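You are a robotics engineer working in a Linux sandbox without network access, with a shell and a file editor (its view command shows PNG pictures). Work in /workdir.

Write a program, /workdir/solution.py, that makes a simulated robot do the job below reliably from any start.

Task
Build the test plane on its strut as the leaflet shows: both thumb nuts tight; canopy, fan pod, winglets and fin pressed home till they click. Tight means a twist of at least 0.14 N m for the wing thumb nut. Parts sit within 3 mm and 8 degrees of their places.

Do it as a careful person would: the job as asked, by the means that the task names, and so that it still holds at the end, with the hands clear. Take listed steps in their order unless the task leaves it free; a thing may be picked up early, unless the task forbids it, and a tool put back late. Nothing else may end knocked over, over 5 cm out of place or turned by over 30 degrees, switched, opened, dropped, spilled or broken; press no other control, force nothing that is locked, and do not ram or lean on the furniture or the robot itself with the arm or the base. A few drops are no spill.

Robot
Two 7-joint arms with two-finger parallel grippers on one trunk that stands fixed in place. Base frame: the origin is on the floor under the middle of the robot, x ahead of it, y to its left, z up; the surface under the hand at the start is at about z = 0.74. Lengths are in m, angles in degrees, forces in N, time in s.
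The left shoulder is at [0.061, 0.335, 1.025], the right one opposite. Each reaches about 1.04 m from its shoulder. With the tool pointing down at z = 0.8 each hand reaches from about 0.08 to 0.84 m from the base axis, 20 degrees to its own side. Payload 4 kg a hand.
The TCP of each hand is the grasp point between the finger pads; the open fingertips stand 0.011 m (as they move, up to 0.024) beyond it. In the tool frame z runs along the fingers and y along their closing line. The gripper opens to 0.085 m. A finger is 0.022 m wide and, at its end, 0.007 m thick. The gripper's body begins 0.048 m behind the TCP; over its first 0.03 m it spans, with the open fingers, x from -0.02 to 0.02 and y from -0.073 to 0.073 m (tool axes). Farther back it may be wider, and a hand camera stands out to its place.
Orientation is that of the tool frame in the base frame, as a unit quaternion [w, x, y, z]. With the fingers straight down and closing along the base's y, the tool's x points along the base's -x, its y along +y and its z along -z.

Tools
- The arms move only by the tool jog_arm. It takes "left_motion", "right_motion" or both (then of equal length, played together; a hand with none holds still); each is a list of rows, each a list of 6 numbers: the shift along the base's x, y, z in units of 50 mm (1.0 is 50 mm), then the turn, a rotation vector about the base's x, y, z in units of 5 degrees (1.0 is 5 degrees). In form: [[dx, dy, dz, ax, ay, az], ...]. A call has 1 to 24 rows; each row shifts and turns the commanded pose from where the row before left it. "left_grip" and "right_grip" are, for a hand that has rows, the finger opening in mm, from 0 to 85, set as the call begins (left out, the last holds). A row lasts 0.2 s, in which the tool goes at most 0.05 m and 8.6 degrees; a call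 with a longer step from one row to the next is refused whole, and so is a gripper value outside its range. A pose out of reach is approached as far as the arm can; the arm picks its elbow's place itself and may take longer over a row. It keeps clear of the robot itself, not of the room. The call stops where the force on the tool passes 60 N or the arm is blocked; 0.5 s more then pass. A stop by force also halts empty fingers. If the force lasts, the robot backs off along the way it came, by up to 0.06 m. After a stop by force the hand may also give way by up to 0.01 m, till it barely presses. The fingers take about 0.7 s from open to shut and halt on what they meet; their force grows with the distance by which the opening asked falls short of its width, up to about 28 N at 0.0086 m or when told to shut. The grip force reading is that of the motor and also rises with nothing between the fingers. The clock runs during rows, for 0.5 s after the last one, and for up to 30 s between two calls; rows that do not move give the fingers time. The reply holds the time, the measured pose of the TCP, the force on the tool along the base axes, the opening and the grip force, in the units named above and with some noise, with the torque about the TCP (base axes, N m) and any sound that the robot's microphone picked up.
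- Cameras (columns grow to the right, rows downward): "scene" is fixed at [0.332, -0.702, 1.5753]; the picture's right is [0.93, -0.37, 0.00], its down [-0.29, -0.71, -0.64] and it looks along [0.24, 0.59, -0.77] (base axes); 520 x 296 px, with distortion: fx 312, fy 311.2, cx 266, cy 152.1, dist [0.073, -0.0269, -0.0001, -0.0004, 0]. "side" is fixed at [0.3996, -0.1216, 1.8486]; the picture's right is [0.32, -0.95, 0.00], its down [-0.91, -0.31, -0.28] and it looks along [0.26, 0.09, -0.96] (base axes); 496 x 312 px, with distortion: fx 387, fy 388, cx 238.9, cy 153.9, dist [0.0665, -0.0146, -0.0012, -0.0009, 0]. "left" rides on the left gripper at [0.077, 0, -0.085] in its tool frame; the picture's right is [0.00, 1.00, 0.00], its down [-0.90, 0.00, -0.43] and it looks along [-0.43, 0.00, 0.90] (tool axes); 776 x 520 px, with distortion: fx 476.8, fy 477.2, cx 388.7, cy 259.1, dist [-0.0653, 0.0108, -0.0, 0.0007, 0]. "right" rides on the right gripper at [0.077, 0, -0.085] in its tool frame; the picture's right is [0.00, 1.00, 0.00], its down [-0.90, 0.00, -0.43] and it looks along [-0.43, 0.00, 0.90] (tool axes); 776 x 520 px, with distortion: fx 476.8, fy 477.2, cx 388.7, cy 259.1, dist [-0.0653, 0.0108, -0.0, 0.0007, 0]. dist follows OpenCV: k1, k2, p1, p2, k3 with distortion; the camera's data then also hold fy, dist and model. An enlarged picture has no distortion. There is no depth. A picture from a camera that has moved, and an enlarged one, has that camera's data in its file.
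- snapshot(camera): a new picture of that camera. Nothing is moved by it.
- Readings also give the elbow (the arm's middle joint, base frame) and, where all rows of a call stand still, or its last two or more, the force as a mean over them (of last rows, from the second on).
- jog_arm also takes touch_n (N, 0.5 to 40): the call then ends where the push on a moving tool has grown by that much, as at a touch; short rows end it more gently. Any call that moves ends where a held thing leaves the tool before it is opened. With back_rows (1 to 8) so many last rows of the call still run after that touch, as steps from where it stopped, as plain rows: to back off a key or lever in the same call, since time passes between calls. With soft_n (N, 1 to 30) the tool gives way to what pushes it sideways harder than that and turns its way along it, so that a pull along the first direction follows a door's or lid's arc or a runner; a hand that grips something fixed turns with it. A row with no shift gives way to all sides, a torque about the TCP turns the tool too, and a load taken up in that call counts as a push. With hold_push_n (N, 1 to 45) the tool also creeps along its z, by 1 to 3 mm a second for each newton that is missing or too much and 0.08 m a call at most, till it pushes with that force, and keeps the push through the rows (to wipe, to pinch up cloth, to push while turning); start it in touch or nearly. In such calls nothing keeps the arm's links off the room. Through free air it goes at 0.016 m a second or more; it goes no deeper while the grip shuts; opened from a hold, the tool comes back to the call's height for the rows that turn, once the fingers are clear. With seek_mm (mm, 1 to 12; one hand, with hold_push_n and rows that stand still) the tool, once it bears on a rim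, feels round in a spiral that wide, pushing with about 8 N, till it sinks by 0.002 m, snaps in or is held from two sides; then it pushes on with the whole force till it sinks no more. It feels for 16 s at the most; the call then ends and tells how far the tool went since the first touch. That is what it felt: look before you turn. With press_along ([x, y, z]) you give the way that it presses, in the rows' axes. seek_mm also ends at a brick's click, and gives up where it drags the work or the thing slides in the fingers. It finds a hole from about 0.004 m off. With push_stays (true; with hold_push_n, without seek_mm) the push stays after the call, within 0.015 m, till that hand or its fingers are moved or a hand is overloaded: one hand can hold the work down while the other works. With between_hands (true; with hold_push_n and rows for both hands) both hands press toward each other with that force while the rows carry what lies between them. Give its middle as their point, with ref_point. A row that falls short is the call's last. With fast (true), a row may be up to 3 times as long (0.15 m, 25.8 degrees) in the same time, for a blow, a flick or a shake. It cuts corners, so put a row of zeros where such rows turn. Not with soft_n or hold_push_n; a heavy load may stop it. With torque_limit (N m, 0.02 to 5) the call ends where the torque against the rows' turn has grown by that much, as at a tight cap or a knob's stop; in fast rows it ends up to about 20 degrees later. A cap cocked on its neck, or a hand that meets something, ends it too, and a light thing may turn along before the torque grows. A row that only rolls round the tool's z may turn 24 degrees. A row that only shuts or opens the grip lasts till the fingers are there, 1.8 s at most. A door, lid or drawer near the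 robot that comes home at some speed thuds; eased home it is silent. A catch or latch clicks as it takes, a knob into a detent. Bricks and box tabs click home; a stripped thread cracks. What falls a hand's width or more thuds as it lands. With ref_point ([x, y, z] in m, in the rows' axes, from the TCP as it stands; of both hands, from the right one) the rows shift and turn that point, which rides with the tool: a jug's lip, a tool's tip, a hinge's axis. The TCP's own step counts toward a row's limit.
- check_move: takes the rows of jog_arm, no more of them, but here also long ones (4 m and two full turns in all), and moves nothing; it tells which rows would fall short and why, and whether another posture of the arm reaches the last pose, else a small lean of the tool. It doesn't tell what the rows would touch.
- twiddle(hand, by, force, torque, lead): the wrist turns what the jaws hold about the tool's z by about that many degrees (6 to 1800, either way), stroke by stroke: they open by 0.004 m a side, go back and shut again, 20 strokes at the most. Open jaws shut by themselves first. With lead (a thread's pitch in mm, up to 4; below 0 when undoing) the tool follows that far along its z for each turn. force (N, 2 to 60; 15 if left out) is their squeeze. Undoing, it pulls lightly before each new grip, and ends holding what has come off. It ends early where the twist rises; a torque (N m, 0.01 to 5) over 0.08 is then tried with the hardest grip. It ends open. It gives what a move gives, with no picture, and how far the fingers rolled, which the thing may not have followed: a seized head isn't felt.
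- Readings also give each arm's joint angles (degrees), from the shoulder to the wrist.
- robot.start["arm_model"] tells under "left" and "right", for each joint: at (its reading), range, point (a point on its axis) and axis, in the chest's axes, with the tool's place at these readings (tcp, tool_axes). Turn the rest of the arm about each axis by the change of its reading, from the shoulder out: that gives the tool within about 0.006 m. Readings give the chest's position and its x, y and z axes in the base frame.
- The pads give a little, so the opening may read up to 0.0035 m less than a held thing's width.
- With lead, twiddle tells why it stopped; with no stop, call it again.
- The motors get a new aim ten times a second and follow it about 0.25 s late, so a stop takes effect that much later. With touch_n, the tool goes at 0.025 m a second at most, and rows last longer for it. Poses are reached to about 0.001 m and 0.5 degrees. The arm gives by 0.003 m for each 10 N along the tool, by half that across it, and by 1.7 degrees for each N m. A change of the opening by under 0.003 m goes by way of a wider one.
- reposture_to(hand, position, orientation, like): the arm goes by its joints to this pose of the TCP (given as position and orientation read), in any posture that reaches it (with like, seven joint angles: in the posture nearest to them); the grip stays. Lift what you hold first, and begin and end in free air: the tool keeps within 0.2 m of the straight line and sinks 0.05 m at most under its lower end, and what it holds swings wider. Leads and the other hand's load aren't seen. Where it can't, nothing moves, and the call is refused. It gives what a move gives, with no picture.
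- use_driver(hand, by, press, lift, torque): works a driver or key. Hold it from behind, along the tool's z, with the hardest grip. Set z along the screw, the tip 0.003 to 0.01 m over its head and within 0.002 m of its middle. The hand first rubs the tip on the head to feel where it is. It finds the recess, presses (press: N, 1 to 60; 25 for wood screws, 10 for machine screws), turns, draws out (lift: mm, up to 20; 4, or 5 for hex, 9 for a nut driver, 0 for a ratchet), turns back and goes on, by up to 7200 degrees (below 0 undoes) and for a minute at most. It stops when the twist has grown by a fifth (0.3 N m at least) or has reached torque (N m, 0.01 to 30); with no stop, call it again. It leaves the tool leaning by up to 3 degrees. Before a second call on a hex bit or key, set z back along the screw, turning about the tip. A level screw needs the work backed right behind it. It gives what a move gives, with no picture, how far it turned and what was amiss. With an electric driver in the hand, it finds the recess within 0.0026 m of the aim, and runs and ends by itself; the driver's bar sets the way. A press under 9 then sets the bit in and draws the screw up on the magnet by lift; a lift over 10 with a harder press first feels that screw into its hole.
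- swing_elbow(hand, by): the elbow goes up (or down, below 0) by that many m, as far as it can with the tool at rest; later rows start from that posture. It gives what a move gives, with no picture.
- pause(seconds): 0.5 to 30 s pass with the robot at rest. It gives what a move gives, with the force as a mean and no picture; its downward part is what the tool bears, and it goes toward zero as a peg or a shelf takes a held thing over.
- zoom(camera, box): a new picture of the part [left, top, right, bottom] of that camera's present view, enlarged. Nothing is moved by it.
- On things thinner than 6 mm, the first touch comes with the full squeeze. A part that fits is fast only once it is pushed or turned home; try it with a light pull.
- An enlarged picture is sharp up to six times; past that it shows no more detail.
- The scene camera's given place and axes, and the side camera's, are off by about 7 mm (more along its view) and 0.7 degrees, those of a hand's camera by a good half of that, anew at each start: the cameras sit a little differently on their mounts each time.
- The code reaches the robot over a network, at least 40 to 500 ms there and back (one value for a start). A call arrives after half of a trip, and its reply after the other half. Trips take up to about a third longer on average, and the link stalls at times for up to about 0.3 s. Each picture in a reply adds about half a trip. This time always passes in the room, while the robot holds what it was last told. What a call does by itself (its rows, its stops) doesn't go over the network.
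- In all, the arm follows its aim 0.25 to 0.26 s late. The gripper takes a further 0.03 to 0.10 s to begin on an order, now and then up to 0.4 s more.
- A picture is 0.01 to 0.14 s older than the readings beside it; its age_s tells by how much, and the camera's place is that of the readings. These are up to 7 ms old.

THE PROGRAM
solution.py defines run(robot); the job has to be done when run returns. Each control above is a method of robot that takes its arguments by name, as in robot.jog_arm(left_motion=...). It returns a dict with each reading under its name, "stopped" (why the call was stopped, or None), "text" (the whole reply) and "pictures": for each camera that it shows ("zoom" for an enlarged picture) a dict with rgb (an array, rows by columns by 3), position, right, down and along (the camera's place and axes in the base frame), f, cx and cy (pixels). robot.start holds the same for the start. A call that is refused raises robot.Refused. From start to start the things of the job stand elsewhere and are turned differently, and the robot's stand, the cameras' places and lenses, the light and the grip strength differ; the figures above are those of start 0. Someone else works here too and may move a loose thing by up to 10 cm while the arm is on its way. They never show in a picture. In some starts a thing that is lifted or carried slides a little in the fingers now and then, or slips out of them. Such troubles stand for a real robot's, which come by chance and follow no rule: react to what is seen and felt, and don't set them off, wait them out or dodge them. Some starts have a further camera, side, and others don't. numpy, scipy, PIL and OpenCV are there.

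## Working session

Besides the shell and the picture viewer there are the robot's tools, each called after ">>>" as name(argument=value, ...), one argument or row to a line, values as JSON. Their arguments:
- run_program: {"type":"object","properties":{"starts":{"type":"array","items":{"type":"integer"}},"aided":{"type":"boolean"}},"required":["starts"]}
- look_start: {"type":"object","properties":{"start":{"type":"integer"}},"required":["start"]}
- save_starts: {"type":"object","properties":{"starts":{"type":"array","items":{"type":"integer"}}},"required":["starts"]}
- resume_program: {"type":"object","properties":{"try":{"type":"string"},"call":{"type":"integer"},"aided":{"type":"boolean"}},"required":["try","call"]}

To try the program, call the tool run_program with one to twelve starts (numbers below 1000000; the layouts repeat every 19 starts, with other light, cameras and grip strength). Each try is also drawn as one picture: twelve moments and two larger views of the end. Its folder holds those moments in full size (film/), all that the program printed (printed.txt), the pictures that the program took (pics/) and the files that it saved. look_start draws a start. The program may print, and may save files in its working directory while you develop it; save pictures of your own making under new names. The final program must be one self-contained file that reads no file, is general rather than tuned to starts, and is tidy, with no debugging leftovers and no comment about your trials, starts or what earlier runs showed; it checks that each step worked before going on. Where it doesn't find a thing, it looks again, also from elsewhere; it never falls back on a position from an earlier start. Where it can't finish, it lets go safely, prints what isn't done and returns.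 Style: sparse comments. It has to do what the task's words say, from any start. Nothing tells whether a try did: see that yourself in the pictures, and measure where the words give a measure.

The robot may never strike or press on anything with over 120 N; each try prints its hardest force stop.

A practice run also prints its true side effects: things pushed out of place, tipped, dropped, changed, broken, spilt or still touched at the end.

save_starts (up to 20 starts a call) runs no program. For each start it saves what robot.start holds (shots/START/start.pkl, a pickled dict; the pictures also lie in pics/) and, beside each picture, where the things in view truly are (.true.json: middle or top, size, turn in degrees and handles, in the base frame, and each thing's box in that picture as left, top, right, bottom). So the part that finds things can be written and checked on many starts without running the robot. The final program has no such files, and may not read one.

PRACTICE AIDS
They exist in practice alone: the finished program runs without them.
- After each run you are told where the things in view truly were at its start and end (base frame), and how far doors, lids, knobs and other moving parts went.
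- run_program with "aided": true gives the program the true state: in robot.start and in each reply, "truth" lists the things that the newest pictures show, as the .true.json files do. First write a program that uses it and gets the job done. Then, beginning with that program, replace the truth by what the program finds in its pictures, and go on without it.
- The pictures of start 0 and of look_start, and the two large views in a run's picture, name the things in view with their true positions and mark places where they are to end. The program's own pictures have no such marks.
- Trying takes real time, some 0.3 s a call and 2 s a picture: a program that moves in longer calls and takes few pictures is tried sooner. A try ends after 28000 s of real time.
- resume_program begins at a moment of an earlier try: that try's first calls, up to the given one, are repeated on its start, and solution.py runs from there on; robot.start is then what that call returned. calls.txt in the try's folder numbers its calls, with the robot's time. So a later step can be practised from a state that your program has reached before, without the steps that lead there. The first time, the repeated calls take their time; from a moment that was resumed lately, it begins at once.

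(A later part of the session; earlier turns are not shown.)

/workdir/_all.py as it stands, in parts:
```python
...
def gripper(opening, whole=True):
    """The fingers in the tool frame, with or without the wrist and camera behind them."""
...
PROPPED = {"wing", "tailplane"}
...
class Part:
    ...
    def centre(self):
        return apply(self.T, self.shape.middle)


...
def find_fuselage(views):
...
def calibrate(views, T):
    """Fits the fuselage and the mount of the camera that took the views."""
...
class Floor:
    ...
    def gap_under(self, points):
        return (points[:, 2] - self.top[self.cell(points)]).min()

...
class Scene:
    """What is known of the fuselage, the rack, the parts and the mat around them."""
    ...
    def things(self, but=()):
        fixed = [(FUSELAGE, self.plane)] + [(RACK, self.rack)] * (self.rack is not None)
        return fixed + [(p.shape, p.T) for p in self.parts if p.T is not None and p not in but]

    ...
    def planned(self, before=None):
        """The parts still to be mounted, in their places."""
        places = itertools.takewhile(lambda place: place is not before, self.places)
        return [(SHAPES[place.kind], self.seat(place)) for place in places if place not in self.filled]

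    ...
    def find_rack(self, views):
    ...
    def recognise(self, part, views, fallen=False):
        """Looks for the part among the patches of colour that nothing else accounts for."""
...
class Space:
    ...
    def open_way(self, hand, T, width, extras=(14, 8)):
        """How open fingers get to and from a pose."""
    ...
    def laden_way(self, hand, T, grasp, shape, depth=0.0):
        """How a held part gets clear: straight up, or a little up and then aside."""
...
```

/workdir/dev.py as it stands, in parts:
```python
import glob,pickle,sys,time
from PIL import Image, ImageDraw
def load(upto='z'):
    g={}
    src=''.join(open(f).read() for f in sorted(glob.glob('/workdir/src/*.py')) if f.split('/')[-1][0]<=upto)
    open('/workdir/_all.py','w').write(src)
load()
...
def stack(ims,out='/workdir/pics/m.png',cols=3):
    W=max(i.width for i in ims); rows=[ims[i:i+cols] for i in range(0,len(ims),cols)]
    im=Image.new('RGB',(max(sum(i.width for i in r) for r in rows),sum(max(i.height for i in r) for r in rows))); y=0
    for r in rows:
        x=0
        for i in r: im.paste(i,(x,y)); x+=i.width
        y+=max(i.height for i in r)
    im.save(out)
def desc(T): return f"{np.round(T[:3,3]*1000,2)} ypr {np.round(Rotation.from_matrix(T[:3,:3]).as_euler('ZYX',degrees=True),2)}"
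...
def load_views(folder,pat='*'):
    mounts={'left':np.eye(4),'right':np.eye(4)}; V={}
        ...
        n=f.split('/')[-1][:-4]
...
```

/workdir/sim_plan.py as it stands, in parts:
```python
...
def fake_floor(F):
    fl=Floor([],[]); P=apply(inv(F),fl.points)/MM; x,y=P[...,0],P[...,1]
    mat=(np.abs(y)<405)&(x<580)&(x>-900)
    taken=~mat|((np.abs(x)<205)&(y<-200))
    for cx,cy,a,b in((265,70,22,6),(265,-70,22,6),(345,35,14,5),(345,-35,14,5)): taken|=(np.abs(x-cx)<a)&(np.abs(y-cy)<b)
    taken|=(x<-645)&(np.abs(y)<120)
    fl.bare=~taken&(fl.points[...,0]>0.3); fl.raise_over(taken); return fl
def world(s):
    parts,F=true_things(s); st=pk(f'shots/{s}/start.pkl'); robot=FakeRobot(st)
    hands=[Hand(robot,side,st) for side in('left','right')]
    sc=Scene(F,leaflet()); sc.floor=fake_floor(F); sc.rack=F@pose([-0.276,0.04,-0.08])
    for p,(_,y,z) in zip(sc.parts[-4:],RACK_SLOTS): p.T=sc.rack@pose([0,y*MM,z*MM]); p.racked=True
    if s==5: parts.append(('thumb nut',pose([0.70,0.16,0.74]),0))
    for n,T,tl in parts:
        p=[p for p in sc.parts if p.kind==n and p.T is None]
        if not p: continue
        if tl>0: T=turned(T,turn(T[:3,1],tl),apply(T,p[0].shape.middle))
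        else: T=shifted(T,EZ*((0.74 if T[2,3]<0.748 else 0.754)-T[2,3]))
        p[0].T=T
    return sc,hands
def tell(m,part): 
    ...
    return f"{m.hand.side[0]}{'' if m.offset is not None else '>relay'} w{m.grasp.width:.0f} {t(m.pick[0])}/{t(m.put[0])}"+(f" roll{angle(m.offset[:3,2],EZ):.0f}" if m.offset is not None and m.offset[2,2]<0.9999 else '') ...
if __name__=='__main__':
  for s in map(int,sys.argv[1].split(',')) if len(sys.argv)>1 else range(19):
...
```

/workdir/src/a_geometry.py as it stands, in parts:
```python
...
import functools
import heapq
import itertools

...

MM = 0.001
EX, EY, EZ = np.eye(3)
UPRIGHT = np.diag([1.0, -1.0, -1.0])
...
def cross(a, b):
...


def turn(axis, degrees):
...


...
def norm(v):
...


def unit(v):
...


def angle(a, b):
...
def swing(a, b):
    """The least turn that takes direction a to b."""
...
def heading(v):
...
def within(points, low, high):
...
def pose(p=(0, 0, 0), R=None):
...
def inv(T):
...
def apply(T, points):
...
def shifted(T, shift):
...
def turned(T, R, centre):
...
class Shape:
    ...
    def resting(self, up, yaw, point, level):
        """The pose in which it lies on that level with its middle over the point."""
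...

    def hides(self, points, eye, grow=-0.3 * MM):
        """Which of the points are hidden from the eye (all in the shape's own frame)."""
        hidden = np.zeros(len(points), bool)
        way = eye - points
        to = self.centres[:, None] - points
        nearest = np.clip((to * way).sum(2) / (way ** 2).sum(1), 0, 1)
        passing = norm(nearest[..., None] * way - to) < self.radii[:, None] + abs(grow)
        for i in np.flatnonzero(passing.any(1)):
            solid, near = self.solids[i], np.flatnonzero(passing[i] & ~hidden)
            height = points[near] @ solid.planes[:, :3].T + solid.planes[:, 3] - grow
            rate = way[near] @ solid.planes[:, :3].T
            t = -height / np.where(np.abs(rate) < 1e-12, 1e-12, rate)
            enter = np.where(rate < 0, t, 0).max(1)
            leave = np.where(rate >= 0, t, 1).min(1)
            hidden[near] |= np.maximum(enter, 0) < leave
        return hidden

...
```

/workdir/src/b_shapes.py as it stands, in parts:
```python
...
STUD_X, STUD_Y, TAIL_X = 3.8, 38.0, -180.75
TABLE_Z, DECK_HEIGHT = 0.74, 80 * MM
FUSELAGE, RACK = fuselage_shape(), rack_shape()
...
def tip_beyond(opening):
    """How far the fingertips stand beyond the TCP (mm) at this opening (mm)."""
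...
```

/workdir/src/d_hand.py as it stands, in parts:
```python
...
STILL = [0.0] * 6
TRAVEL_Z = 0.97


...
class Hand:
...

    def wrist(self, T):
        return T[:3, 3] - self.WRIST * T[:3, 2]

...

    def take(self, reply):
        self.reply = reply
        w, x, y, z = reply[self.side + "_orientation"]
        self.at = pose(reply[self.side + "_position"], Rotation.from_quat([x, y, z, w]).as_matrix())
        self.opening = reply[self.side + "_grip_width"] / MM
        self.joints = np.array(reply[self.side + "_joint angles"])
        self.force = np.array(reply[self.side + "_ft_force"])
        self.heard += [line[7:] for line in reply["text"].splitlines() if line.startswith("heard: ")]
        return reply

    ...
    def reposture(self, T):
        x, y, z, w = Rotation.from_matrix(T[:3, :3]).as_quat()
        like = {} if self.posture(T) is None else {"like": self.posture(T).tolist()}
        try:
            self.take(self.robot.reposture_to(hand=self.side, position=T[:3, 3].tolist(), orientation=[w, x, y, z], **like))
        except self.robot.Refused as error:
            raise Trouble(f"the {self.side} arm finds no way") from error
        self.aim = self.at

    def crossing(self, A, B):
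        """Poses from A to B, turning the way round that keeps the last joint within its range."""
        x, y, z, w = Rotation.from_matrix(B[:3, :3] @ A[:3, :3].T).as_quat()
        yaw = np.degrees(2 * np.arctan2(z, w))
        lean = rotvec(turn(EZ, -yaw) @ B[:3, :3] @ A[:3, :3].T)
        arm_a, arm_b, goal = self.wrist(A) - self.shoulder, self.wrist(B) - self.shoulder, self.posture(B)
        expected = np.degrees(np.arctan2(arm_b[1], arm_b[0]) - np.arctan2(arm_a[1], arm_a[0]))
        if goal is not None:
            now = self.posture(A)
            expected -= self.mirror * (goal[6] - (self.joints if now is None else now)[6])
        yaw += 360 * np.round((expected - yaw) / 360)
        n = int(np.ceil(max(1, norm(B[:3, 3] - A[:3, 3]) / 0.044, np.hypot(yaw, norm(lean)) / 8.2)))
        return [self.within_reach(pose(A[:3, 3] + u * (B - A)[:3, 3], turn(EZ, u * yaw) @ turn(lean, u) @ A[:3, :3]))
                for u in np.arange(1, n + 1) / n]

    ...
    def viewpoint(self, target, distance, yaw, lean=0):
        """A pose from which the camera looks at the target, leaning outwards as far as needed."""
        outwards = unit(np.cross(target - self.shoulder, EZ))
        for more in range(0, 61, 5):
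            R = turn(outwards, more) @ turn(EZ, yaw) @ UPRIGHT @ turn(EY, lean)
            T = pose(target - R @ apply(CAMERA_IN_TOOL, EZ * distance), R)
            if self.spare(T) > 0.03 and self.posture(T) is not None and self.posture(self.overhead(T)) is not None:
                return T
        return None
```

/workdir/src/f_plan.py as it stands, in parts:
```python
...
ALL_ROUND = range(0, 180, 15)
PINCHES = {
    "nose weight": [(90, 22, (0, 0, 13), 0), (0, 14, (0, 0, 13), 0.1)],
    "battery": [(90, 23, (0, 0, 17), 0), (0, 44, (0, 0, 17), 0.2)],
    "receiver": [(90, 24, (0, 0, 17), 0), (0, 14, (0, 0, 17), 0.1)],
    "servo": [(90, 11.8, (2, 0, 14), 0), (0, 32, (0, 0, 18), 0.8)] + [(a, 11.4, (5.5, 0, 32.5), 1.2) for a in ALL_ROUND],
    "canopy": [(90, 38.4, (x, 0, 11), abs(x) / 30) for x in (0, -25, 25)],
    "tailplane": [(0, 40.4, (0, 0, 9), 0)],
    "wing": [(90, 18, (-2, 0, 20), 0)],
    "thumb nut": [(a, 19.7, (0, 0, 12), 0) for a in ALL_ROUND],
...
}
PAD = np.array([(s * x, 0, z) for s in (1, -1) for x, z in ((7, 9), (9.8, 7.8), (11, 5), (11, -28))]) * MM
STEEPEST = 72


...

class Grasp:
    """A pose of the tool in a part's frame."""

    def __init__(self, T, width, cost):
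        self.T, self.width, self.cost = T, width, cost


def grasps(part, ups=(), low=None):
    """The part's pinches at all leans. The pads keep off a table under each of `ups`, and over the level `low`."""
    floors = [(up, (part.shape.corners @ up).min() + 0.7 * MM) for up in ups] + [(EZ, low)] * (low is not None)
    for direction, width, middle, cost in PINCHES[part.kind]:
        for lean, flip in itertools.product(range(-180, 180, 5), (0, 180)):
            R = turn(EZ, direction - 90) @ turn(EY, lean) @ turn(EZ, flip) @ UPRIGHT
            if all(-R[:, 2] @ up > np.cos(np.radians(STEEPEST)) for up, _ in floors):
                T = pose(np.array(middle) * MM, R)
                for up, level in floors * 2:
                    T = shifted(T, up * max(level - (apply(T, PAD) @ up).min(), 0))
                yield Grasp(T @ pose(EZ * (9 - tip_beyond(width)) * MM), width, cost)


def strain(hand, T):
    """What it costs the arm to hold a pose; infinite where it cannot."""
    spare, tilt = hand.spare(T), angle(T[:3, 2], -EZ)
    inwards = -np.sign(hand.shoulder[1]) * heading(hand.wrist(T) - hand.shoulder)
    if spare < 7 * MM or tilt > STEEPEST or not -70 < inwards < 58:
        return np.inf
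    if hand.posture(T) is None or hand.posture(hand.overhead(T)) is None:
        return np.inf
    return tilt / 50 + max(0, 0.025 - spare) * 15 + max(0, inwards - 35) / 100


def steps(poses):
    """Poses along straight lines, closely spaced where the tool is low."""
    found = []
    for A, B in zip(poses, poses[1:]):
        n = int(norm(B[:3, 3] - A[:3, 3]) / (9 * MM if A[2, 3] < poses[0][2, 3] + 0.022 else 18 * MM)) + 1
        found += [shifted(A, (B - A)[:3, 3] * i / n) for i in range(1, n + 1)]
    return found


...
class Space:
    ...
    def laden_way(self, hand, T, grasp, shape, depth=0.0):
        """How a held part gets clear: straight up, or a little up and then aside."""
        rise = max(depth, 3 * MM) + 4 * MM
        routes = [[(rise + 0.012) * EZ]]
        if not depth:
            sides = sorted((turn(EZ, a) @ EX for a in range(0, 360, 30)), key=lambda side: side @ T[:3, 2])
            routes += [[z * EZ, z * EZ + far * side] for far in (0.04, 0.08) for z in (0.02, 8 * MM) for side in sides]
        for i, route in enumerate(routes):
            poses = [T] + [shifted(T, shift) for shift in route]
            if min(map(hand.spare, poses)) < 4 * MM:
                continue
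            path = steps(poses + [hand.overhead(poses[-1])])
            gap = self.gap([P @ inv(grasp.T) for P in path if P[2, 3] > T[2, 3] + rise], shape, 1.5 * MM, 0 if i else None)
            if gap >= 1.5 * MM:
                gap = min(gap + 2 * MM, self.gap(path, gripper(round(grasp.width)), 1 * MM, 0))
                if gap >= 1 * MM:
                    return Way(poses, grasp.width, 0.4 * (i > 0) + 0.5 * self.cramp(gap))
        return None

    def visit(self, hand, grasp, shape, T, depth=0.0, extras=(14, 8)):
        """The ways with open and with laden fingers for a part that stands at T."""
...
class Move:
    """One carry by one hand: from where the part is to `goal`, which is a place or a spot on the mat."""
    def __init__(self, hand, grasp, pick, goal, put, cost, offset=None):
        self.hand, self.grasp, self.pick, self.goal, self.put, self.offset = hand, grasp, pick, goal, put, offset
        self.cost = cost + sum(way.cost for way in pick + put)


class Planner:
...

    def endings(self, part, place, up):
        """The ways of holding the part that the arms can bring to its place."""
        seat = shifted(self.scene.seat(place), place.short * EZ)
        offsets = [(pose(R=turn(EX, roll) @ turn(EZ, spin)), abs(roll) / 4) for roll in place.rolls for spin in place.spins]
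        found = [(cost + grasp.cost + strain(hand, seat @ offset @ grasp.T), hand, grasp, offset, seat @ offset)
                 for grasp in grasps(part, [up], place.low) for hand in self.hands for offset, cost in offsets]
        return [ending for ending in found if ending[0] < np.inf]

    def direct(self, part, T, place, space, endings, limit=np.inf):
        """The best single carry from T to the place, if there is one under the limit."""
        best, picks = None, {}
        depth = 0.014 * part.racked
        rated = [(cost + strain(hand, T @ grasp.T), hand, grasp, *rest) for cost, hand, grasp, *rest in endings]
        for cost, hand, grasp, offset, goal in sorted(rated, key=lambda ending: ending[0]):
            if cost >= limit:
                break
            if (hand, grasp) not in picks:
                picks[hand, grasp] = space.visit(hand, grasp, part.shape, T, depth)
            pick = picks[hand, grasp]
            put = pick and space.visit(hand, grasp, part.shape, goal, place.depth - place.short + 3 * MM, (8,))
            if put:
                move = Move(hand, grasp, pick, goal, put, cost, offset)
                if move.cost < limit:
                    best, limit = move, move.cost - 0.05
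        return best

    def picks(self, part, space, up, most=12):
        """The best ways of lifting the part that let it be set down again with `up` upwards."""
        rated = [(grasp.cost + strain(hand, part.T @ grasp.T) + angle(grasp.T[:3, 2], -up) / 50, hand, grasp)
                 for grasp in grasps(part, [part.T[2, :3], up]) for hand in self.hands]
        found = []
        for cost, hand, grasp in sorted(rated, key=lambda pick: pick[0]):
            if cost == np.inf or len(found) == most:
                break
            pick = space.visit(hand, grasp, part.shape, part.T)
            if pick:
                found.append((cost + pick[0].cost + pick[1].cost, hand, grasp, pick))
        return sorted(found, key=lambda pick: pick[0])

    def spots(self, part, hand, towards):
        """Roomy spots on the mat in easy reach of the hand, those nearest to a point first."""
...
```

```bash
cd /workdir && python3 - <<'E'
p='/workdir/src/d_hand.py'; s=open(p).read()
a=s.index("    def wrist(self, T):"); b=s.index("    def take(self")
s=s[:a]+'''    def arm(self, T):
        """From the shoulder to the wrist, for one pose or many."""
        return T[..., :3, 3] - self.WRIST * T[..., :3, 2] - self.shoulder

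    def spare(self, T):
        """By how much the arm could stretch further."""
        return self.UPPER + self.FORE - norm(self.arm(T))

    def posture(self, T):
        """The joint angles with the elbow up, and whether the arm can take them."""
        x, y, z = np.moveaxis(self.arm(T), -1, 0)
        a, b = self.UPPER, self.FORE
        c = np.clip(np.sqrt(x * x + y * y + z * z), 0.29, a + b - 1e-6)
        pan = np.arctan2(y, x)
        lean = np.arccos(np.clip(z / c, -1, 1)) - np.arccos((a * a + c * c - b * b) / (2 * a * c))
        bend = np.pi - np.arccos((a * a + b * b - c * c) / (2 * a * b))
        M = Rotation.from_euler("zy", np.stack([-pan, -lean - bend], -1)).as_matrix() @ T[..., :3, :3]
        joints = np.degrees(np.stack([-pan, lean, 0 * pan, bend, np.arctan2(M[..., 1, 2], M[..., 0, 2]),
                                      np.arccos(M[..., 2, 2]), np.arctan2(-M[..., 2, 1], M[..., 2, 0])], -1))
        able = np.all(np.abs(joints[..., 4:] - [0, 62.5, 0]) < [110, 50.5, 145], -1) & (c > 0.3) & (self.spare(T) > 0)
        return joints * np.resize([self.mirror, 1], 7), able

    def within_reach(self, T, spare=6 * MM):
        """The pose, drawn towards the shoulder as far as the arm's length demands."""
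        arm, T = self.arm(T), T.copy()
        room = np.sqrt(np.maximum((self.UPPER + self.FORE - spare) ** 2 - arm[..., 2] ** 2, 0))
        T[..., :2, 3] += arm[..., :2] * np.minimum(room / norm(arm[..., :2]) - 1, 0)[..., None]
        return T

    def overhead(self, T):
        T = T.copy()
        T[..., 2, 3] = np.maximum(T[..., 2, 3], TRAVEL_Z)
        return self.within_reach(T, 20 * MM)

    def strain(self, T):
        """What it costs the arm to work at a pose; infinite where it cannot."""
        spare, arm, tilt = self.spare(T), self.arm(T), np.degrees(np.arccos(np.clip(-T[..., 2, 2], -1, 1)))
        inwards = -np.sign(self.shoulder[1]) * np.degrees(np.arctan2(arm[..., 1], arm[..., 0]))
        able = (spare > 7 * MM) & (tilt < STEEPEST) & (inwards > -70) & (inwards < 58)
        able &= self.posture(T)[1] & self.posture(self.overhead(T))[1]
        return np.where(able, tilt / 50 + 15 * np.maximum(0.025 - spare, 0) + np.maximum(inwards - 35, 0) / 100, np.inf)

'''+s[b:]
s=s.replace("TRAVEL_Z = 0.97\n","TRAVEL_Z, STEEPEST = 0.97, 72\n")
s=s.replace('''        like = {} if self.posture(T) is None else {"like": self.posture(T).tolist()}
''','''        joints, able = self.posture(T)
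        like = {"like": joints.tolist()} if able else {}
''')
a=s.index("        arm_a, arm_b, goal ="); b=s.index("        yaw += 360")
s=s[:a]+'''        (before, usual), after = self.posture(A), self.posture(B)[0]
        expected = heading(self.arm(B)) - heading(self.arm(A)) - self.mirror * (after - (before if usual else self.joints))[6]
'''+s[b:]
s=s.replace("if self.spare(T) > 0.03 and self.posture(T) is not None and self.posture(self.overhead(T)) is not None:","if self.spare(T) > 0.03 and self.strain(T) < np.inf:")
s=s.replace("unit(np.cross(target - self.shoulder, EZ))","unit(cross(target - self.shoulder, EZ))")
open(p,'w').write(s)

p='/workdir/src/f_plan.py'; s=open(p).read()
s=s.replace("STEEPEST = 72\n","")
s=s.replace('''    "tailplane": [(0, 40.4, (0, 0, 9), 0)],''','''    "tailplane": [(0, 40.4, (0, y, 9), abs(y) / 25) for y in (0, 14, -14, 24, -24)],''')
a=s.index("class Grasp:"); b=s.index("def steps(")
s=s[:a]+'''class Grasp:
    """A pose of the tool in a part's frame. A grasp that is not `square` to the part only serves to shift it."""

    def __init__(self, T, width, cost, square=True):
        self.T, self.width, self.cost, self.square = T, width, cost, square

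    def fitted(self, shape):
        """The grasp centred on what lies between the pads, if they would hold that."""
        if self.square:
            return self
        x, y, z = (apply(inv(self.T), shape.skin) / MM - [0, 0, tip_beyond(self.width)]).T
        held, beside = (np.abs(x) < 9) & (z < -1.5) & (z > -35), (np.abs(x) < 12) & (z < 1.5) & (z > -35)
        if not held.any() or np.ptp(y[beside]) > np.ptp(y[held]) + 2.5 or not 0.7 < np.ptp(y[held]) / self.width < 1.4:
            return None
        width = np.ptp(y[held])
        shift = 0, (y[held].max() + y[held].min()) / 2, tip_beyond(self.width) - tip_beyond(width)
        return Grasp(self.T @ pose(np.array(shift) * MM), width, self.cost, False)


def grasps(part, ups, low=None, askew=((0, 0),)):
    """The part's pinches at all leans. The pads keep off a table under each of `ups`, and over the level `low`."""
    floors = [(up, (part.shape.corners @ up).min() + 0.7 * MM) for up in ups] + [(EZ, low)] * (low is not None)
    leans = np.array([turn(EY, lean) @ turn(EZ, flip) @ UPRIGHT for lean in range(-180, 180, 5) for flip in (0, 180)])
    found = []
    for (direction, width, middle, cost), (roll, skew) in itertools.product(PINCHES[part.kind], askew):
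        R = turn(EZ, direction - 90 + skew) @ turn(EX, roll) @ leans
        R = R[np.all([-R[:, :, 2] @ up > np.cos(np.radians(STEEPEST)) for up, _ in floors], 0)]
        pads = np.vstack([PAD + EY * side * (width / 2 + 11) * MM for side in (1, -1)])
        at = np.tile(np.array(middle) * MM, (len(R), 1))
        for up, level in floors * 2:
            at += np.outer(np.maximum(level - at @ up - (up @ R @ pads.T).min(1), 0), up)
        at += R[:, :, 2] * (9 - tip_beyond(width)) * MM
        cost += (abs(roll) + abs(skew)) / 25 + 0.5 * bool(roll or skew)
        found += [Grasp(pose(p, r), width, cost, not (roll or skew)) for p, r in zip(at, R)]
    return found


'''+s[b:]
a=s.index("    def endings(self"); 
s=s[:a]+'''    def endings(self, part, place, up):
        """The grasps with which the arms can bring the part to its place, with the turn it then has there."""
        seat = shifted(self.scene.seat(place), place.short * EZ)
        choice, found = grasps(part, [up], place.low), []
        for hand, roll, spin in itertools.product(self.hands, place.rolls, place.spins) if choice else ():
            offset = pose(R=turn(EX, roll) @ turn(EZ, spin))
            costs = hand.strain(seat @ offset @ np.array([g.T for g in choice])) + abs(roll) / 4
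            found += [(cost + g.cost, hand, g, offset, seat @ offset) for cost, g in zip(costs, choice) if cost < np.inf]
        return sorted(found, key=lambda ending: ending[0])

    def rated(self, options, T):
        """(cost, hand, grasp, ...) tuples, in order of cost once the strain of taking the part at T is added."""
        found = []
        for hand in self.hands:
            own = [option for option in options if option[1] is hand]
            costs = hand.strain(T @ np.array([option[2].T for option in own])) if own else ()
            found += [(option[0] + cost, *option[1:]) for option, cost in zip(own, costs) if cost < np.inf]
        return sorted(found, key=lambda option: option[0])

    def direct(self, part, T, place, space, endings, limit=np.inf):
        """The best single carry from T to the place, if there is one under the limit."""
        best, picks = None, {}
        for cost, hand, grasp, offset, goal in self.rated(endings, T):
            if cost >= limit:
                break
            if (hand, grasp) not in picks:
                picks[hand, grasp] = space.visit(hand, grasp, part.shape, T, 0.014 * part.racked)
            pick = picks[hand, grasp]
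            put = pick and space.visit(hand, grasp, part.shape, goal, place.depth - place.short + 3 * MM, (8,))
            if put:
                move = Move(hand, grasp, pick, goal, put, cost, offset)
                if move.cost < limit:
                    best, limit = move, move.cost - 0.1
        return best

    def picks(self, part, space, up, most=6):
        """The best ways of lifting the part that let it be set down again with `up` upwards."""
        rolls = (0,) if part.kind == "fan pod" else (0, 10, -10, 20, -20, 30, -30)
        askew = [(roll, 0) for roll in rolls] + [(roll, skew) for roll in rolls[:3] for skew in (20, -20)]
        options = [(g.cost + angle(g.T[:3, 2], -up) / 100, hand, g) for hand in self.hands
                   for g in grasps(part, [part.T[2, :3]] + [up] * (angle(part.T[2, :3], up) > 45), None, askew)]
        found = []
        for cost, hand, grasp in self.rated(options, part.T):
            if len(found) >= most and cost > min(pick[0] for pick in found):
                break
            grasp = grasp.fitted(part.shape)
            pick = grasp and space.visit(hand, grasp, part.shape, part.T)
            if pick:
                found.append((cost + pick[0].cost + pick[1].cost, hand, grasp, pick))
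        return sorted(found, key=lambda pick: pick[0])[:most]

    def spots(self, part, hand, towards):
        """Roomy spots on the mat in easy reach of the hand, those nearest to a point first."""
        floor = self.scene.floor
        room = floor.room(self.scene.things([part]) + self.scene.planned())[::5, ::5].ravel()
        points = floor.points[::5, ::5].reshape(-1, 3)
        need = 0.035 + min(part.shape.radius, 0.05)
        cost = norm(points - towards) + 4 * np.maximum(need + 0.03 - room, 0)
        cost[(room < need - 0.015) | (np.abs(norm(points[:, :2] - hand.shoulder[:2]) - 0.54) > 0.2)] = np.inf
        for _ in range(8):
            if cost.min() < np.inf:
                point = points[cost.argmin()]
                cost[norm(points - point) < 0.05] = np.inf
                yield point

    def relay(self, part, place, without=()):
        """A carry to a spot on the mat from which the part gets to its place, or at least nearer to that."""
        space, seat = self.space(part, without), self.scene.seat(place)
        later = self.space(part, without, self.scene.planned(place))
        endings, lying = self.endings(part, place, EZ), part.T[2, :3]
        tilt, fallback = angle(lying, EZ), None
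        for up in [EZ] + sorted((u for u in part.shape.rests if 5 < angle(u, EZ) < tilt - 45), key=lambda u: -u[2]):
            for cost, hand, grasp, pick in self.picks(part, space, up):
                carried, options = lying if angle(lying, up) < 45 and not grasp.square else up, []
                for i, point in enumerate(self.spots(part, hand, np.r_[0.5, seat[1, 3] / 2, TABLE_Z])):
                    goals = np.array([part.shape.resting(carried, yaw, point, TABLE_Z) for yaw in range(0, 360, 30)])
                    for goal, strain in zip(goals, hand.strain(goals @ grasp.T)):
                        if strain < np.inf:
                            onward = self.rated(endings[:60], part.shape.landed(goal, up)) + [(9,)]
                            options.append((strain + onward[0][0] + i / 30, goal))
                for _, goal in sorted(options, key=lambda option: option[0])[:8]:
                    put = space.visit(hand, grasp, part.shape, goal, extras=(14,))
                    if put:
                        move = Move(hand, grasp, pick, goal, put, cost - pick[0].cost - pick[1].cost)
                        move.landing = part.shape.landed(goal, up)
                        onward = up is EZ and self.direct(part, move.landing, place, later, endings)
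                        if onward:
                            move.cost += onward.cost
                            return move
                        if tilt > 45 or norm(goal[:3, 3] - part.T[:3, 3]) > 0.1:
                            fallback = fallback or move
            if fallback:
                fallback.cost += 9
                return fallback
        return None

    def next_move(self, part, place, without=()):
        endings = self.endings(part, place, part.T[2, :3])
        move = self.direct(part, part.T, place, self.space(part, without), endings)
        if (move is None or move.cost > 2) and not part.racked:
            relay = self.relay(part, place, without)
            if relay and (move is None or relay.cost + 0.7 < move.cost):
                return relay
        return move

    def place_for(self, part):
        return next(p for p in self.scene.places if p.kind == part.kind and p not in self.scene.filled)

    def loose(self, point, radius):
        """The parts that lie within a radius of a point, the nearest first."""
        gaps = [(norm(apply(p.T, p.shape.sample)[:, :2] - point[:2]).min(), p) for p in self.scene.parts
                if p.T is not None and not p.mounted and not p.racked]
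        return [p for gap, p in sorted(gaps, key=lambda pair: pair[0]) if gap < radius]

    def clearing(self, part, place):
        """A part to be shifted first, with its move: one that the mounted part would shut in."""
        seat = self.scene.seat(place)
        outline = apply(seat, part.shape.sample)
        for other in self.loose(seat[:3, 3], part.shape.radius + 0.09) if part.kind in PROPPED else ():
            if other is not part and norm(outline[:, :2] - other.centre[:2]).min() < 0.09:
                then = self.picks(other, self.space(other, [part], [(part.shape, seat)]), EZ, 1)
                if then and then[0][0] < 0.8:
                    continue
                now = self.picks(other, self.space(other), EZ, 1)
                move = now and (not then or then[0][0] > now[0][0] + 0.4) and self.relay(other, self.place_for(other))
                if move:
                    return other, move
        return None

    def choose(self, place):
        """The part to be moved next for this place, with its move."""
        parts = [p for p in self.scene.parts if p.kind == place.kind and p.T is not None and not p.mounted]
        moves = [(part, move) for part in parts for move in [self.next_move(part, place)] if move]
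        if moves:
            part, move = min(moves, key=lambda pair: pair[1].cost)
            return (move.offset is not None and self.clearing(part, place)) or (part, move)
        for part in parts:
            for other in self.loose(part.centre, part.shape.radius + 0.08):
                if other is not part and self.next_move(part, place, [other]):
                    move = self.relay(other, self.place_for(other))
                    if move:
                        return other, move
        return None
'''
s=s.replace("        self.cost = cost + sum(way.cost for way in pick + put)\n","        self.cost, self.landing = cost + sum(way.cost for way in pick + put), goal\n")
open(p,'w').write(s)
p='/workdir/src/a_geometry.py'; s=open(p).read()
s=s.replace("import heapq\n","")
s=s.replace('''    def hides(self''','''    def landed(self, T, up):
        """The pose after it has settled on the table from T, with `up` upwards."""
        T = turned(T, swing(T[:3, :3] @ up, EZ), apply(T, self.middle))
        return shifted(T, EZ * (TABLE_Z - apply(T, self.corners)[:, 2].min()))

    def hides(self''')
s=s.replace("MM = 0.001\n","MM, TABLE_Z = 0.001, 0.74\n")
open(p,'w').write(s)
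p='/workdir/src/b_shapes.py'; s=open(p).read()
s=s.replace("TABLE_Z, DECK_HEIGHT = 0.74, 80 * MM","DECK_HEIGHT = 80 * MM")
open(p,'w').write(s)
p='/workdir/sim_plan.py'; s=open(p).read()
a=s.index("if __name__")
s=s[:a]+'''def play(sc,hands):
    pl=Planner(sc,hands); out=[]
    for place in sc.places:
        for k in range(6):
            c=pl.choose(place)
            if not c: out.append(place.kind.upper()+' FAIL'); break
            p,m=c
            if m.cost>1.5 or m.offset is None: out.append(p.kind+' '+tell(m,p)+('' if m.grasp.square else ' skew'))
            p.T=m.landing
            if m.offset is not None: break
        if not c or m.offset is None: p=[p for p in sc.parts if p.kind==place.kind and not p.mounted][0]
        p.T=sc.seat(place); p.mounted=True; sc.filled[place]=p
    return ' | '.join(out)
if __name__=='__main__':
  for s in map(int,sys.argv[1].split(',')) if len(sys.argv)>1 else range(19):
    t0=time.time(); out=play(*world(s)); print(s,f'{time.time()-t0:.0f}s',out,flush=True)
'''
s=s.replace("if tl>0: T=turned(T,turn(T[:3,1],tl),apply(T,p[0].shape.middle))","""if tl>0:
            T=turned(T,turn(T[:3,1],tl*{(2,'tailplane'):-1}.get((s,n),1)),apply(T,p[0].shape.middle)); T=shifted(T,EZ*max(0,0.74-apply(T,p[0].shape.corners)[:,2].min()))""")
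s=s.replace("(345,35,14,5),(345,-35,14,5)","(345,35,14,4),(345,-35,14,4)")
open(p,'w').write(s)
E
export OMP_NUM_THREADS=1; (timeout 570 python3 sim_plan.py 0,1,2,3,4,5,6,7,8 > /tmp/a.txt 2>&1 &) ; timeout 560 python3 sim_plan.py 9,10,11,12,13,14,15,16,17,18; cat /tmp/a.txt
```

```text
Traceback (most recent call last):
  File "/workdir/sim_plan.py", line 43, in <module>
    t0=time.time(); out=play(*world(s)); print(s,f'{time.time()-t0:.0f}s',out,flush=True)
                        ~~~~^^^^^^^^^^^
  File "/workdir/sim_plan.py", line 32, in play
    c=pl.choose(place)
  File "/workdir/_all.py", line 1289, in choose
    moves = [(part, move) for part in parts for move in [self.next_move(part, place)] if move]
                                                         ~~~~~~~~~~~~~~^^^^^^^^^^^^^
  File "/workdir/_all.py", line 1257, in next_move
    relay = self.relay(part, place, without)
  File "/workdir/_all.py", line 1229, in relay
    for cost, hand, grasp, pick in self.picks(part, space, up):
                                   ~~~~~~~~~~^^^^^^^^^^^^^^^^^
  File "/workdir/_all.py", line 1197, in picks
    for g in grasps(part, [part.T[2, :3]] + [up] * (angle(part.T[2, :3], up) > 45), None, askew)]
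                                            ~~~~~^~~~~~~~~~~~~~~~~~~~~~~~~~~~~~~~~
TypeError: can't multiply sequence by non-int of type 'numpy.bool'
```

```bash
cd /workdir && pkill -f sim_plan; sed -i 's/\[up\] \* (angle(part.T\[2, :3\], up) > 45)/[up] * int(angle(part.T[2, :3], up) > 45)/' src/f_plan.py && sed -i "s#open('/workdir/_all.py','w').write(src)#(not os.path.exists('/workdir/_all.py') or open('/workdir/_all.py').read()!=src) and open('/workdir/_all.py','w').write(src)#; s/^import glob,pickle,sys,time/import os; os.environ['OMP_NUM_THREADS']=os.environ['OPENBLAS_NUM_THREADS']='1'\nimport glob,pickle,sys,time/" dev.py && python3 -c "import dev" && cat > allplan.sh <<'E'
python3 -c "import dev"
timeout 560 python3 sim_plan.py 0,1,2,3,4,5,6,7,8 > /tmp/a.txt 2>&1 &
timeout 560 python3 sim_plan.py 9,10,11,12,13,14,15,16,17,18 > /tmp/b.txt 2>&1; wait; cat /tmp/a.txt /tmp/b.txt
E
bash allplan.sh
```

```text
0 11s winglet r w4 45/46 roll9 c5.1 | FAN POD FAIL
1 10s RECEIVER FAIL | tailplane l>relay w40 0/0 c0.0 | fan pod r>relay w30 0/0 c0.0 | thumb nut r>relay w20 15/15 c0.5 | winglet r w4 45/46 roll9 c5.1
2 10s canopy l>relay w39 14/14 c1.9 skew | thumb nut l>relay w20 15/15 c0.5
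3 8s thumb nut l>relay w20 0/0 c0.0 | winglet r w4 55/55 c2.5
4 8s receiver r w24 35/35 c1.9 | servo r w11 15/15 c2.0 | tailplane l>relay w40 0/0 c0.6 | thumb nut r>relay w20 0/0 c0.0 | fan pod r>relay w30 0/0 c0.1 | winglet r w4 0/5 roll5 c2.1
5 23s nose weight r>relay w22 10/10 c1.2* | battery r>relay w44 10/10 c0.8 | receiver r>relay w14 5/5 c0.6 | THUMB NUT FAIL | winglet l w4 30/31 roll9 c3.9
6 5s tailplane l>relay w40 0/0 c0.6 | winglet r w4 45/45 roll7 c4.7
7 22s servo r>relay w12 40/40 c1.9* | tailplane l>relay w40 10/10 c0.3 | thumb nut r>relay w20 0/0 c0.0 | winglet r w4 45/45 roll7 c4.7
8 4s nose weight r>relay w25 50/50 c3.4 skew | winglet l w4 30/30 c1.7
9 4s nose weight r>relay w22 0/0 c0.4
10 15s WING FAIL | winglet l w4 30/30 c1.7
11 4s tailplane l w40 36/35 c1.7 | fan pod r>relay w30 10/10 c0.3 | winglet l w4 30/30 c1.7
12 4s battery r w23 30/30 c1.5 | winglet l w4 30/31 roll9 c3.9
13 11s thumb nut r>relay w20 0/0 c0.0 | winglet r w4 55/55 c2.5
14 6s battery r>relay w44 15/15 c2.2* | receiver r>relay w14 0/0 c0.4 | winglet r w4 55/55 c2.5
15 9s servo r w11 15/15 c2.2 | thumb nut r>relay w20 0/0 c0.4 | winglet r w4 45/46 roll9 c5.1 | fan pod r>relay w41 15/15 c0.8
16 11s servo r>relay w15 20/20 c3.6 skew | fan pod r>relay w39 15/15 c1.8 skew | winglet r w4 45/46 roll9 c5.1
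17 3s WING FAIL | winglet r w4 45/46 roll9 c5.1
18 12s thumb nut l>relay w20 0/0 c0.0 | winglet l w4 30/30 c1.7
```

```bash
cd /workdir && cat > dbg_plan.py <<'E'
from sim_plan import *
s=int(sys.argv[1]); kind=sys.argv[2]
sc,hands=world(s); pl=Planner(sc,hands)
for place in sc.places:
    ps=[p for p in sc.parts if p.kind==place.kind and not p.mounted]
    if place.kind==kind or place.kind==(sys.argv+[0])[3]: break
    p=ps[0]; p.T=sc.seat(place); p.mounted=True; sc.filled[place]=p
for part in [p for p in sc.parts if p.kind==kind and not p.mounted]:
    print(kind,desc(inv(sc.plane)@part.T)); sp=pl.space(part)
    rolls=(0,10,-10,20,-20,30,-30); askew = [(roll, 0) for roll in rolls] + [(roll, skew) for roll in rolls[:3] for skew in (20, -20)]
    R=pl.rated([(g.cost,h,g) for g in grasps(part,[part.T[2,:3]],None,askew) for h in hands],part.T); out=[]
    for cost,hand,g in R:
        g=g.fitted(part.shape)
        if not g: continue
        T=part.T@g.T; gap=sp.gap([T],gripper(round(g.width+8)),-0.02,None)/MM; fg=sc.floor.gap_under(apply(T,gripper(round(g.width)).sample))/MM
        out.append((min(gap,4)-cost/10-5*(fg<0),hand,g,cost,T,gap,fg))
    out.sort(key=lambda o:-o[0]); print(len(R),len(out))
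    for _,hand,g,cost,T,gap,fg in out[:5]:
        print(' pick',hand.side,round(g.width,1),g.square,round(cost,2),np.round(T[:3,2],2),np.round(T[:3,1],2),'gap',round(gap,1),'floor',round(fg,1),'spare',round(hand.spare(T)/MM),bool(sp.open_way(hand,T,g.width)),bool(sp.laden_way(hand,T,g,part.shape)))
E
python3 dbg_plan.py 10 wing; python3 dbg_plan.py 17 wing; python3 dbg_plan.py 1 receiver; python3 dbg_plan.py 0 "fan pod" tailplane; python3 - <<'E'
from dev import *
V=load_views(f'runs/018_start5'); T=find_fuselage([V['left_top0'],V['right_top0']])
fits=[calibrate([v for n,v in V.items() if n.startswith(side)],T) for side in('left','right')]
sc=Scene(fits[0].T,[]); sc.find_rack(list(V.values()))
for p in sc.parts:
    if p.kind=='thumb nut': sc.recognise(p,list(V.values())); print(desc(p.T))
E
```

```text
wing [156.9 -47.6 -80. ] ypr [-140.    0.    0.]
390 27
 pick left 18 True 0.51 [-0.22  0.26 -0.94] [-0.77 -0.64  0.  ] gap -11.6 floor 9.1 spare 18 False False
 pick left 18 True 0.3 [-0.17  0.2  -0.97] [-0.77 -0.64  0.  ] gap -14.0 floor 9.5 spare 40 False False
 pick left 18 True 0.2 [-0.11  0.13 -0.98] [-0.77 -0.64  0.  ] gap -16.4 floor 9.9 spare 62 False False
 pick left 18 True 0.2 [ 0.11 -0.13 -0.98] [-0.77 -0.64  0.  ] gap -17.7 floor 9.9 spare 151 False False
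 pick left 18 True 0.2 [ 0.11 -0.13 -0.98] [0.77 0.64 0.  ] gap -17.7 floor 9.9 spare 151 False False
wing [150.58 -51.97 -80.  ] ypr [96.  0.  0.]
344 30
 pick left 18 True 0.0 [ 0.  0. -1.] [ 0.1  -0.99  0.  ] gap 5.0 floor 11.0 spare 38 True False
 pick left 18 True 0.1 [ 0.09  0.01 -1.  ] [ 0.1  -0.99 -0.  ] gap 5.0 floor 10.4 spare 64 True False
 pick left 18 True 0.3 [-0.09 -0.01 -1.  ] [ 0.1  -0.99  0.  ] gap 5.0 floor 10.4 spare 12 True False
 pick left 18 True 0.2 [ 0.17  0.02 -0.98] [ 0.1  -0.99 -0.  ] gap 1.3 floor 9.9 spare 90 True False
 pick left 18 True 0.3 [ 0.26  0.03 -0.97] [ 0.1  -0.99 -0.  ] gap -3.5 floor 9.5 spare 116 False False
receiver [-91. -41. -80.] ypr [-38.   0.   0.]
815 460
 pick right 17.3 False 1.28 [-0.03  0.24 -0.97] [-0.61 -0.78 -0.17] gap -8.3 floor 4.5 spare 51 False False
 pick right 17.3 False 1.28 [-0.03  0.24 -0.97] [0.61 0.78 0.17] gap -8.3 floor 4.5 spare 51 False False
 pick right 14 True 0.23 [-0.07  0.05 -1.  ] [-0.62 -0.79  0.  ] gap -8.5 floor 7.4 spare 23 False False
 pick right 14 True 0.23 [-0.07  0.05 -1.  ] [ 0.62  0.79 -0.  ] gap -8.5 floor 7.4 spare 23 False False
 pick right 17.6 False 1.36 [-0.1   0.29 -0.95] [-0.61 -0.78 -0.17] gap -10.0 floor 3.9 spare 33 False False
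fan pod [-124.6   -51.38  -80.  ] ypr [136.   0.   0.]
765 703
 pick right 30.0 False 2.55 [-0.17  0.52 -0.84] [-0.62  0.6   0.5 ] gap 4.3 floor 11.1 spare 13 True True
 pick right 30.0 False 2.55 [-0.17  0.52 -0.84] [ 0.62 -0.6  -0.5 ] gap 4.3 floor 11.1 spare 13 True True
 pick right 30.0 False 2.41 [-0.1   0.57 -0.81] [-0.62  0.6   0.5 ] gap 2.3 floor 10.8 spare 35 True True
 pick right 30.0 False 2.41 [-0.1   0.57 -0.81] [ 0.62 -0.6  -0.5 ] gap 2.3 floor 10.8 spare 35 True True
 pick right 29.9 False 1.79 [-0.12  0.36 -0.93] [-0.68  0.65  0.34] gap 0.8 floor 14.1 spare 22 False True
[717.99 187.83 740.02] ypr [0.45 0.   0.  ]
[ 403.85 -168.97  740.  ] ypr [ 0.45 -0.   -0.  ]
```

```bash
cd /workdir && python3 - <<'E'
p='/workdir/src/f_plan.py'; s=open(p).read()
s=s.replace(''' + [(a, 11.4, (5.5, 0, 32.5), 1.2) for a in ALL_ROUND],''',',')
s=s.replace('''"wing": [(90, 18, (-2, 0, 20), 0)],''','''"wing": [(90, 18, (-2, 0, 20), 0), (0, 40.5, (-2.2, 0, 20), 0.4)],''')
a=s.index("        x, y, z = (apply(inv(self.T), shape.skin)"); b=s.index("def grasps(")
s=s[:a]+'''        points = apply(inv(self.T), shape.skin) / MM - [0, 0, tip_beyond(self.width)]
        held, beside = (points[within(points, [-9 - m, -42, -35], [9 + m, 42, m - 1.5])] for m in (0, 3))
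        if not len(held):
            return None
        held, beside = (p[np.abs(p[:, 1]) < self.width / 2 + 12] for p in (held, beside))
        low, high = held[:, 1].min(initial=0), held[:, 1].max(initial=0)
        if high - low < 0.7 * self.width or np.ptp(beside[:, 1]) > high - low + 2.5:
            return None
        if angle(held[held[:, 1] > high - 0.7].mean(0) - held[held[:, 1] < low + 0.7].mean(0), EY) > 36:
            return None
        shift = 0, (low + high) / 2, tip_beyond(self.width) - tip_beyond(high - low)
        return Grasp(self.T @ pose(np.array(shift) * MM), high - low, self.cost, False)


'''+s[b:]
s=s.replace("        cost += (abs(roll) + abs(skew)) / 25 + 0.5 * bool(roll or skew)\n","        cost += abs(roll) / 25 + abs(skew) / 60 + 0.5 * bool(roll or skew)\n")
s=s.replace("        R = turn(EZ, direction - 90 + skew) @ turn(EX, roll) @ leans\n","        R = turn(EZ, direction - 90 + skew) @ turn(EX, roll) @ leans[::2 if roll or skew else 1].reshape(-1, 3, 3)\n")
s=s.replace("[turn(EY, lean) @ turn(EZ, flip) @ UPRIGHT for lean in range(-180, 180, 5) for flip in (0, 180)]","[[turn(EY, lean) @ turn(EZ, flip) @ UPRIGHT for flip in (0, 180)] for lean in range(-180, 180, 5)]")
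s=s.replace('''        rolls = (0,) if part.kind == "fan pod" else (0, 10, -10, 20, -20, 30, -30)
        askew = [(roll, 0) for roll in rolls] + [(roll, skew) for roll in rolls[:3] for skew in (20, -20)]
''','''        most_roll, most_skew = ASKEW.get(part.kind, (0, 0))
        askew = list(itertools.product(range(-most_roll, most_roll + 1, 10), range(-most_skew, most_skew + 1, 15)))
''')
s=s.replace('''PAD = np''','''# By how many degrees the closing line may be rolled and turned off a pinch when a part is only shifted.
ASKEW = {"nose weight": (10, 45), "battery": (20, 45), "receiver": (10, 45), "servo": (10, 45), "canopy": (30, 15),
         "tailplane": (30, 15), "wing": (10, 15), "thumb nut": (20, 0), "fan pod": (0, 45)}
PAD = np''')
s=s.replace('''            gap = self.gap([P @ inv(grasp.T) for P in path if P[2, 3] > T[2, 3] + rise], shape, 1.5 * MM, 0 if i else None)
''','''            clear = [P @ inv(grasp.T) for P in path if P[2, 3] > poses[1][2, 3] - (1e-6 if i else 0.012)]
            gap = self.gap(clear, shape, 1.5 * MM, 0 if i else None)
''')
open(p,'w').write(s)
p='/workdir/sim_plan.py'; s=open(p).read()
s=s.replace("(265,70,22,6),(265,-70,22,6),(345,35,14,4),(345,-35,14,4)","(268,87,24,7),(268,-87,24,7),(359,41,17,5),(359,-41,17,5)").replace("[0.70,0.16,0.74]","[0.718,0.188,0.74]")
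open(p,'w').write(s)
E
bash allplan.sh
```

```text
0 14s servo r>relay w32 0/0 c1.0 | fan pod r>relay w50 0/0 c1.3 skew | tailplane r w40 15/15 c1.5 | winglet r w4 45/46 roll9 c5.1
1 8s receiver r>relay w23 0/0 c1.5 skew | tailplane l w40 20/20 c1.7 | fan pod r>relay w30 0/0 c0.0 | thumb nut r>relay w20 15/15 c0.5 | winglet r w4 45/46 roll9 c5.1
2 6s canopy l>relay w39 14/14 c1.9 skew | thumb nut l>relay w20 15/15 c0.5
3 8s thumb nut l>relay w20 0/0 c0.0 | winglet r w4 55/55 c2.5
4 9s receiver r w24 35/35 c1.9 | servo r>relay w32 10/10 c1.3 | tailplane l>relay w40 0/0 c0.6 | thumb nut r>relay w20 0/0 c0.0 | fan pod r>relay w30 0/0 c0.1 | winglet r w4 0/5 roll5 c2.1
5 4s nose weight r>relay w22 10/10 c1.2* | battery r>relay w44 10/10 c0.8 | receiver r>relay w14 5/5 c0.6 | winglet l w4 30/31 roll9 c3.9
6 4s tailplane l>relay w40 0/0 c0.6 | winglet r w4 45/45 roll7 c4.7
7 16s servo r>relay w12 40/40 c1.9* | tailplane l>relay w40 10/10 c0.3 | thumb nut r>relay w20 0/0 c0.0 | winglet r w4 45/45 roll7 c4.7
8 4s nose weight r>relay w28 22/22 c2.5 skew | tailplane l w40 24/5 c1.6 | winglet l w4 30/30 c1.7
9 5s nose weight r>relay w22 0/0 c0.4
10 13s winglet l w4 30/30 c1.7
11 5s fan pod r>relay w30 10/10 c0.3 | winglet l w4 30/30 c1.7
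12 2s battery r w23 30/30 c1.5 | winglet l w4 30/31 roll9 c3.9
13 8s thumb nut r>relay w20 0/0 c0.0 | winglet r w4 55/55 c2.5
14 7s battery r>relay w44 15/15 c2.2* | receiver r>relay w14 0/0 c0.4 | winglet r w4 55/55 c2.5
15 5s servo r>relay w32 15/15 c1.5 | thumb nut r>relay w20 0/0 c0.4 | winglet r w4 45/46 roll9 c5.1 | fan pod r>relay w41 15/15 c0.8
16 5s SERVO FAIL | fan pod r>relay w35 10/10 c1.3 skew | winglet r w4 45/46 roll9 c5.1
17 3s winglet r w4 45/46 roll9 c5.1
18 6s thumb nut l>relay w20 0/0 c0.0 | winglet l w4 30/30 c1.7
```

```bash
cd /workdir && sed -i 's/rolls=(0,10,-10,20,-20,30,-30); askew = .*/a,b=ASKEW[kind]; askew=list(itertools.product(range(-a,a+1,10),range(-b,b+1,15)))/' dbg_plan.py && python3 dbg_plan.py 16 servo
```

```text
servo [-445.   71.  -80.] ypr [148.   0.   0.]
648 396
 pick right 11.8 True 0.0 [ 0.  0. -1.] [-0.85  0.53  0.  ] gap 5.0 floor 5.0 spare 176 True True
 pick right 11.8 True 0.0 [ 0.  0. -1.] [ 0.85 -0.53  0.  ] gap 5.0 floor 5.0 spare 176 True True
 pick right 11.8 True 0.1 [-0.05 -0.07 -1.  ] [-0.85  0.53  0.  ] gap 5.0 floor 4.4 spare 166 True True
 pick right 11.8 True 0.1 [-0.05 -0.07 -1.  ] [ 0.85 -0.53  0.  ] gap 5.0 floor 4.4 spare 166 True True
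 pick right 11.8 True 0.1 [ 0.05  0.07 -1.  ] [-0.85  0.53  0.  ] gap 5.0 floor 4.4 spare 184 True True
servo [-124.  -33.  -80.] ypr [-125.    0.    0.]
809 558
 pick left 31.0 False 2.86 [ 0.93  0.16 -0.34] [ 0.17 -0.98  0.  ] gap 4.5 floor -6.8 spare 92 False False
 pick left 28.8 False 3.66 [ 0.93  0.16 -0.34] [ 0.17 -0.98 -0.  ] gap 1.5 floor -2.8 spare 95 False False
 pick left 33.6 False 3.51 [ 0.85  0.4  -0.34] [ 0.42 -0.91 -0.  ] gap -0.5 floor -2.9 spare 19 False False
 pick left 31.0 False 2.64 [ 0.85  0.15 -0.5 ] [ 0.17 -0.98  0.  ] gap -6.6 floor 1.2 spare 93 False False
 pick right 30.5 False 1.85 [-0.03  0.17 -0.98] [ 0.17 -0.97 -0.17] gap -7.3 floor 1.6 spare 60 False False
```

```bash
cd /workdir && python3 - <<'E'
p='/workdir/src/f_plan.py'; s=open(p).read()
s=s.replace('''        if angle(held[held[:, 1] > high - 0.7].mean(0) - held[held[:, 1] < low + 0.7].mean(0), EY) > 36:
            return None
''','''        if abs(held[held[:, 1] > high - 0.7, 2].mean() - held[held[:, 1] < low + 0.7, 2].mean()) > 0.7 * (high - low):
            return None
''')
s=s.replace("if high - low < 0.7 * self.width or","if not low < -2 < 2 < high or high - low < 0.6 * self.width or")
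open(p,'w').write(s)
E
python3 sim_plan.py 16,0
```

```text
16 9s SERVO FAIL | fan pod r>relay w35 10/10 c1.3 skew | winglet r w4 45/46 roll9 c5.1
0 12s servo r>relay w32 0/0 c1.0 | fan pod r>relay w50 0/0 c1.3 skew | tailplane r w40 15/15 c1.5 | winglet r w4 45/46 roll9 c5.1
```

```bash
cd /workdir && cat > h7.py <<'E'
from sim_plan import *
sc,hands=world(16); pl=Planner(sc,hands)
part=[p for p in sc.parts if p.kind=='servo'][1]; sp=pl.space(part)
print([(p.kind,np.round(apply(inv(sc.plane),p.centre)*1000)) for p in sc.parts if norm(p.centre-part.centre)<0.13])
for g in grasps(part,[EZ],None,[(0,s) for s in (-45,-30,30,45)]):
    T=part.T@g.T
    if abs(T[1,1])>0.97 and -0.1<T[0,2]<0.0 or (abs(T[1,1])>0.97 and -0.4<T[0,2]<-0.1):
        f=g.fitted(part.shape)
        print(g.width,np.round(T[:3,2],2),np.round(T[:3,1],2),round(hands[1].spare(T)/MM),hands[1].strain(T).round(2),f and (round(f.width,1),round(sp.gap([part.T@f.T],gripper(round(f.width+8)),-0.02,None)/MM,1)))
E
python3 h7.py
```

```text
[('fan pod', array([-11., -92., -57.])), ('servo', array([-124.,  -33.,  -65.]))]
11.8 [-0.17  0.02 -0.98] [-0.09 -1.    0.  ] 3 inf (np.float64(23.9), np.float64(-0.6))
11.8 [-0.17  0.02 -0.98] [ 0.09  1.   -0.  ] 3 inf (np.float64(23.9), np.float64(-0.6))
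11.8 [-0.34  0.03 -0.94] [-0.09 -1.    0.  ] -48 inf (np.float64(23.9), 5.0)
11.8 [-0.34  0.03 -0.94] [ 0.09  1.   -0.  ] -48 inf (np.float64(23.9), 5.0)
11.8 [-0.17 -0.03 -0.98] [ 0.17 -0.98  0.  ] -1 inf (np.float64(31.0), np.float64(-2.8))
11.8 [-0.17 -0.03 -0.98] [-0.17  0.98 -0.  ] -1 inf (np.float64(31.0), np.float64(-2.8))
11.8 [-0.34 -0.06 -0.94] [ 0.17 -0.98  0.  ] -54 inf (np.float64(31.0), np.float64(3.2))
11.8 [-0.34 -0.06 -0.94] [-0.17  0.98 -0.  ] -54 inf (np.float64(31.0), np.float64(3.2))
32 [-0.34 -0.06 -0.94] [-0.17  0.98  0.  ] -53 inf (np.float64(31.0), np.float64(0.9))
32 [-0.34 -0.06 -0.94] [ 0.17 -0.98  0.  ] -53 inf (np.float64(31.0), np.float64(0.9))
32 [-0.17 -0.03 -0.98] [-0.17  0.98  0.  ] 1 inf (np.float64(31.0), np.float64(-4.3))
32 [-0.17 -0.03 -0.98] [ 0.17 -0.98  0.  ] 1 inf (np.float64(31.0), np.float64(-4.3))
```

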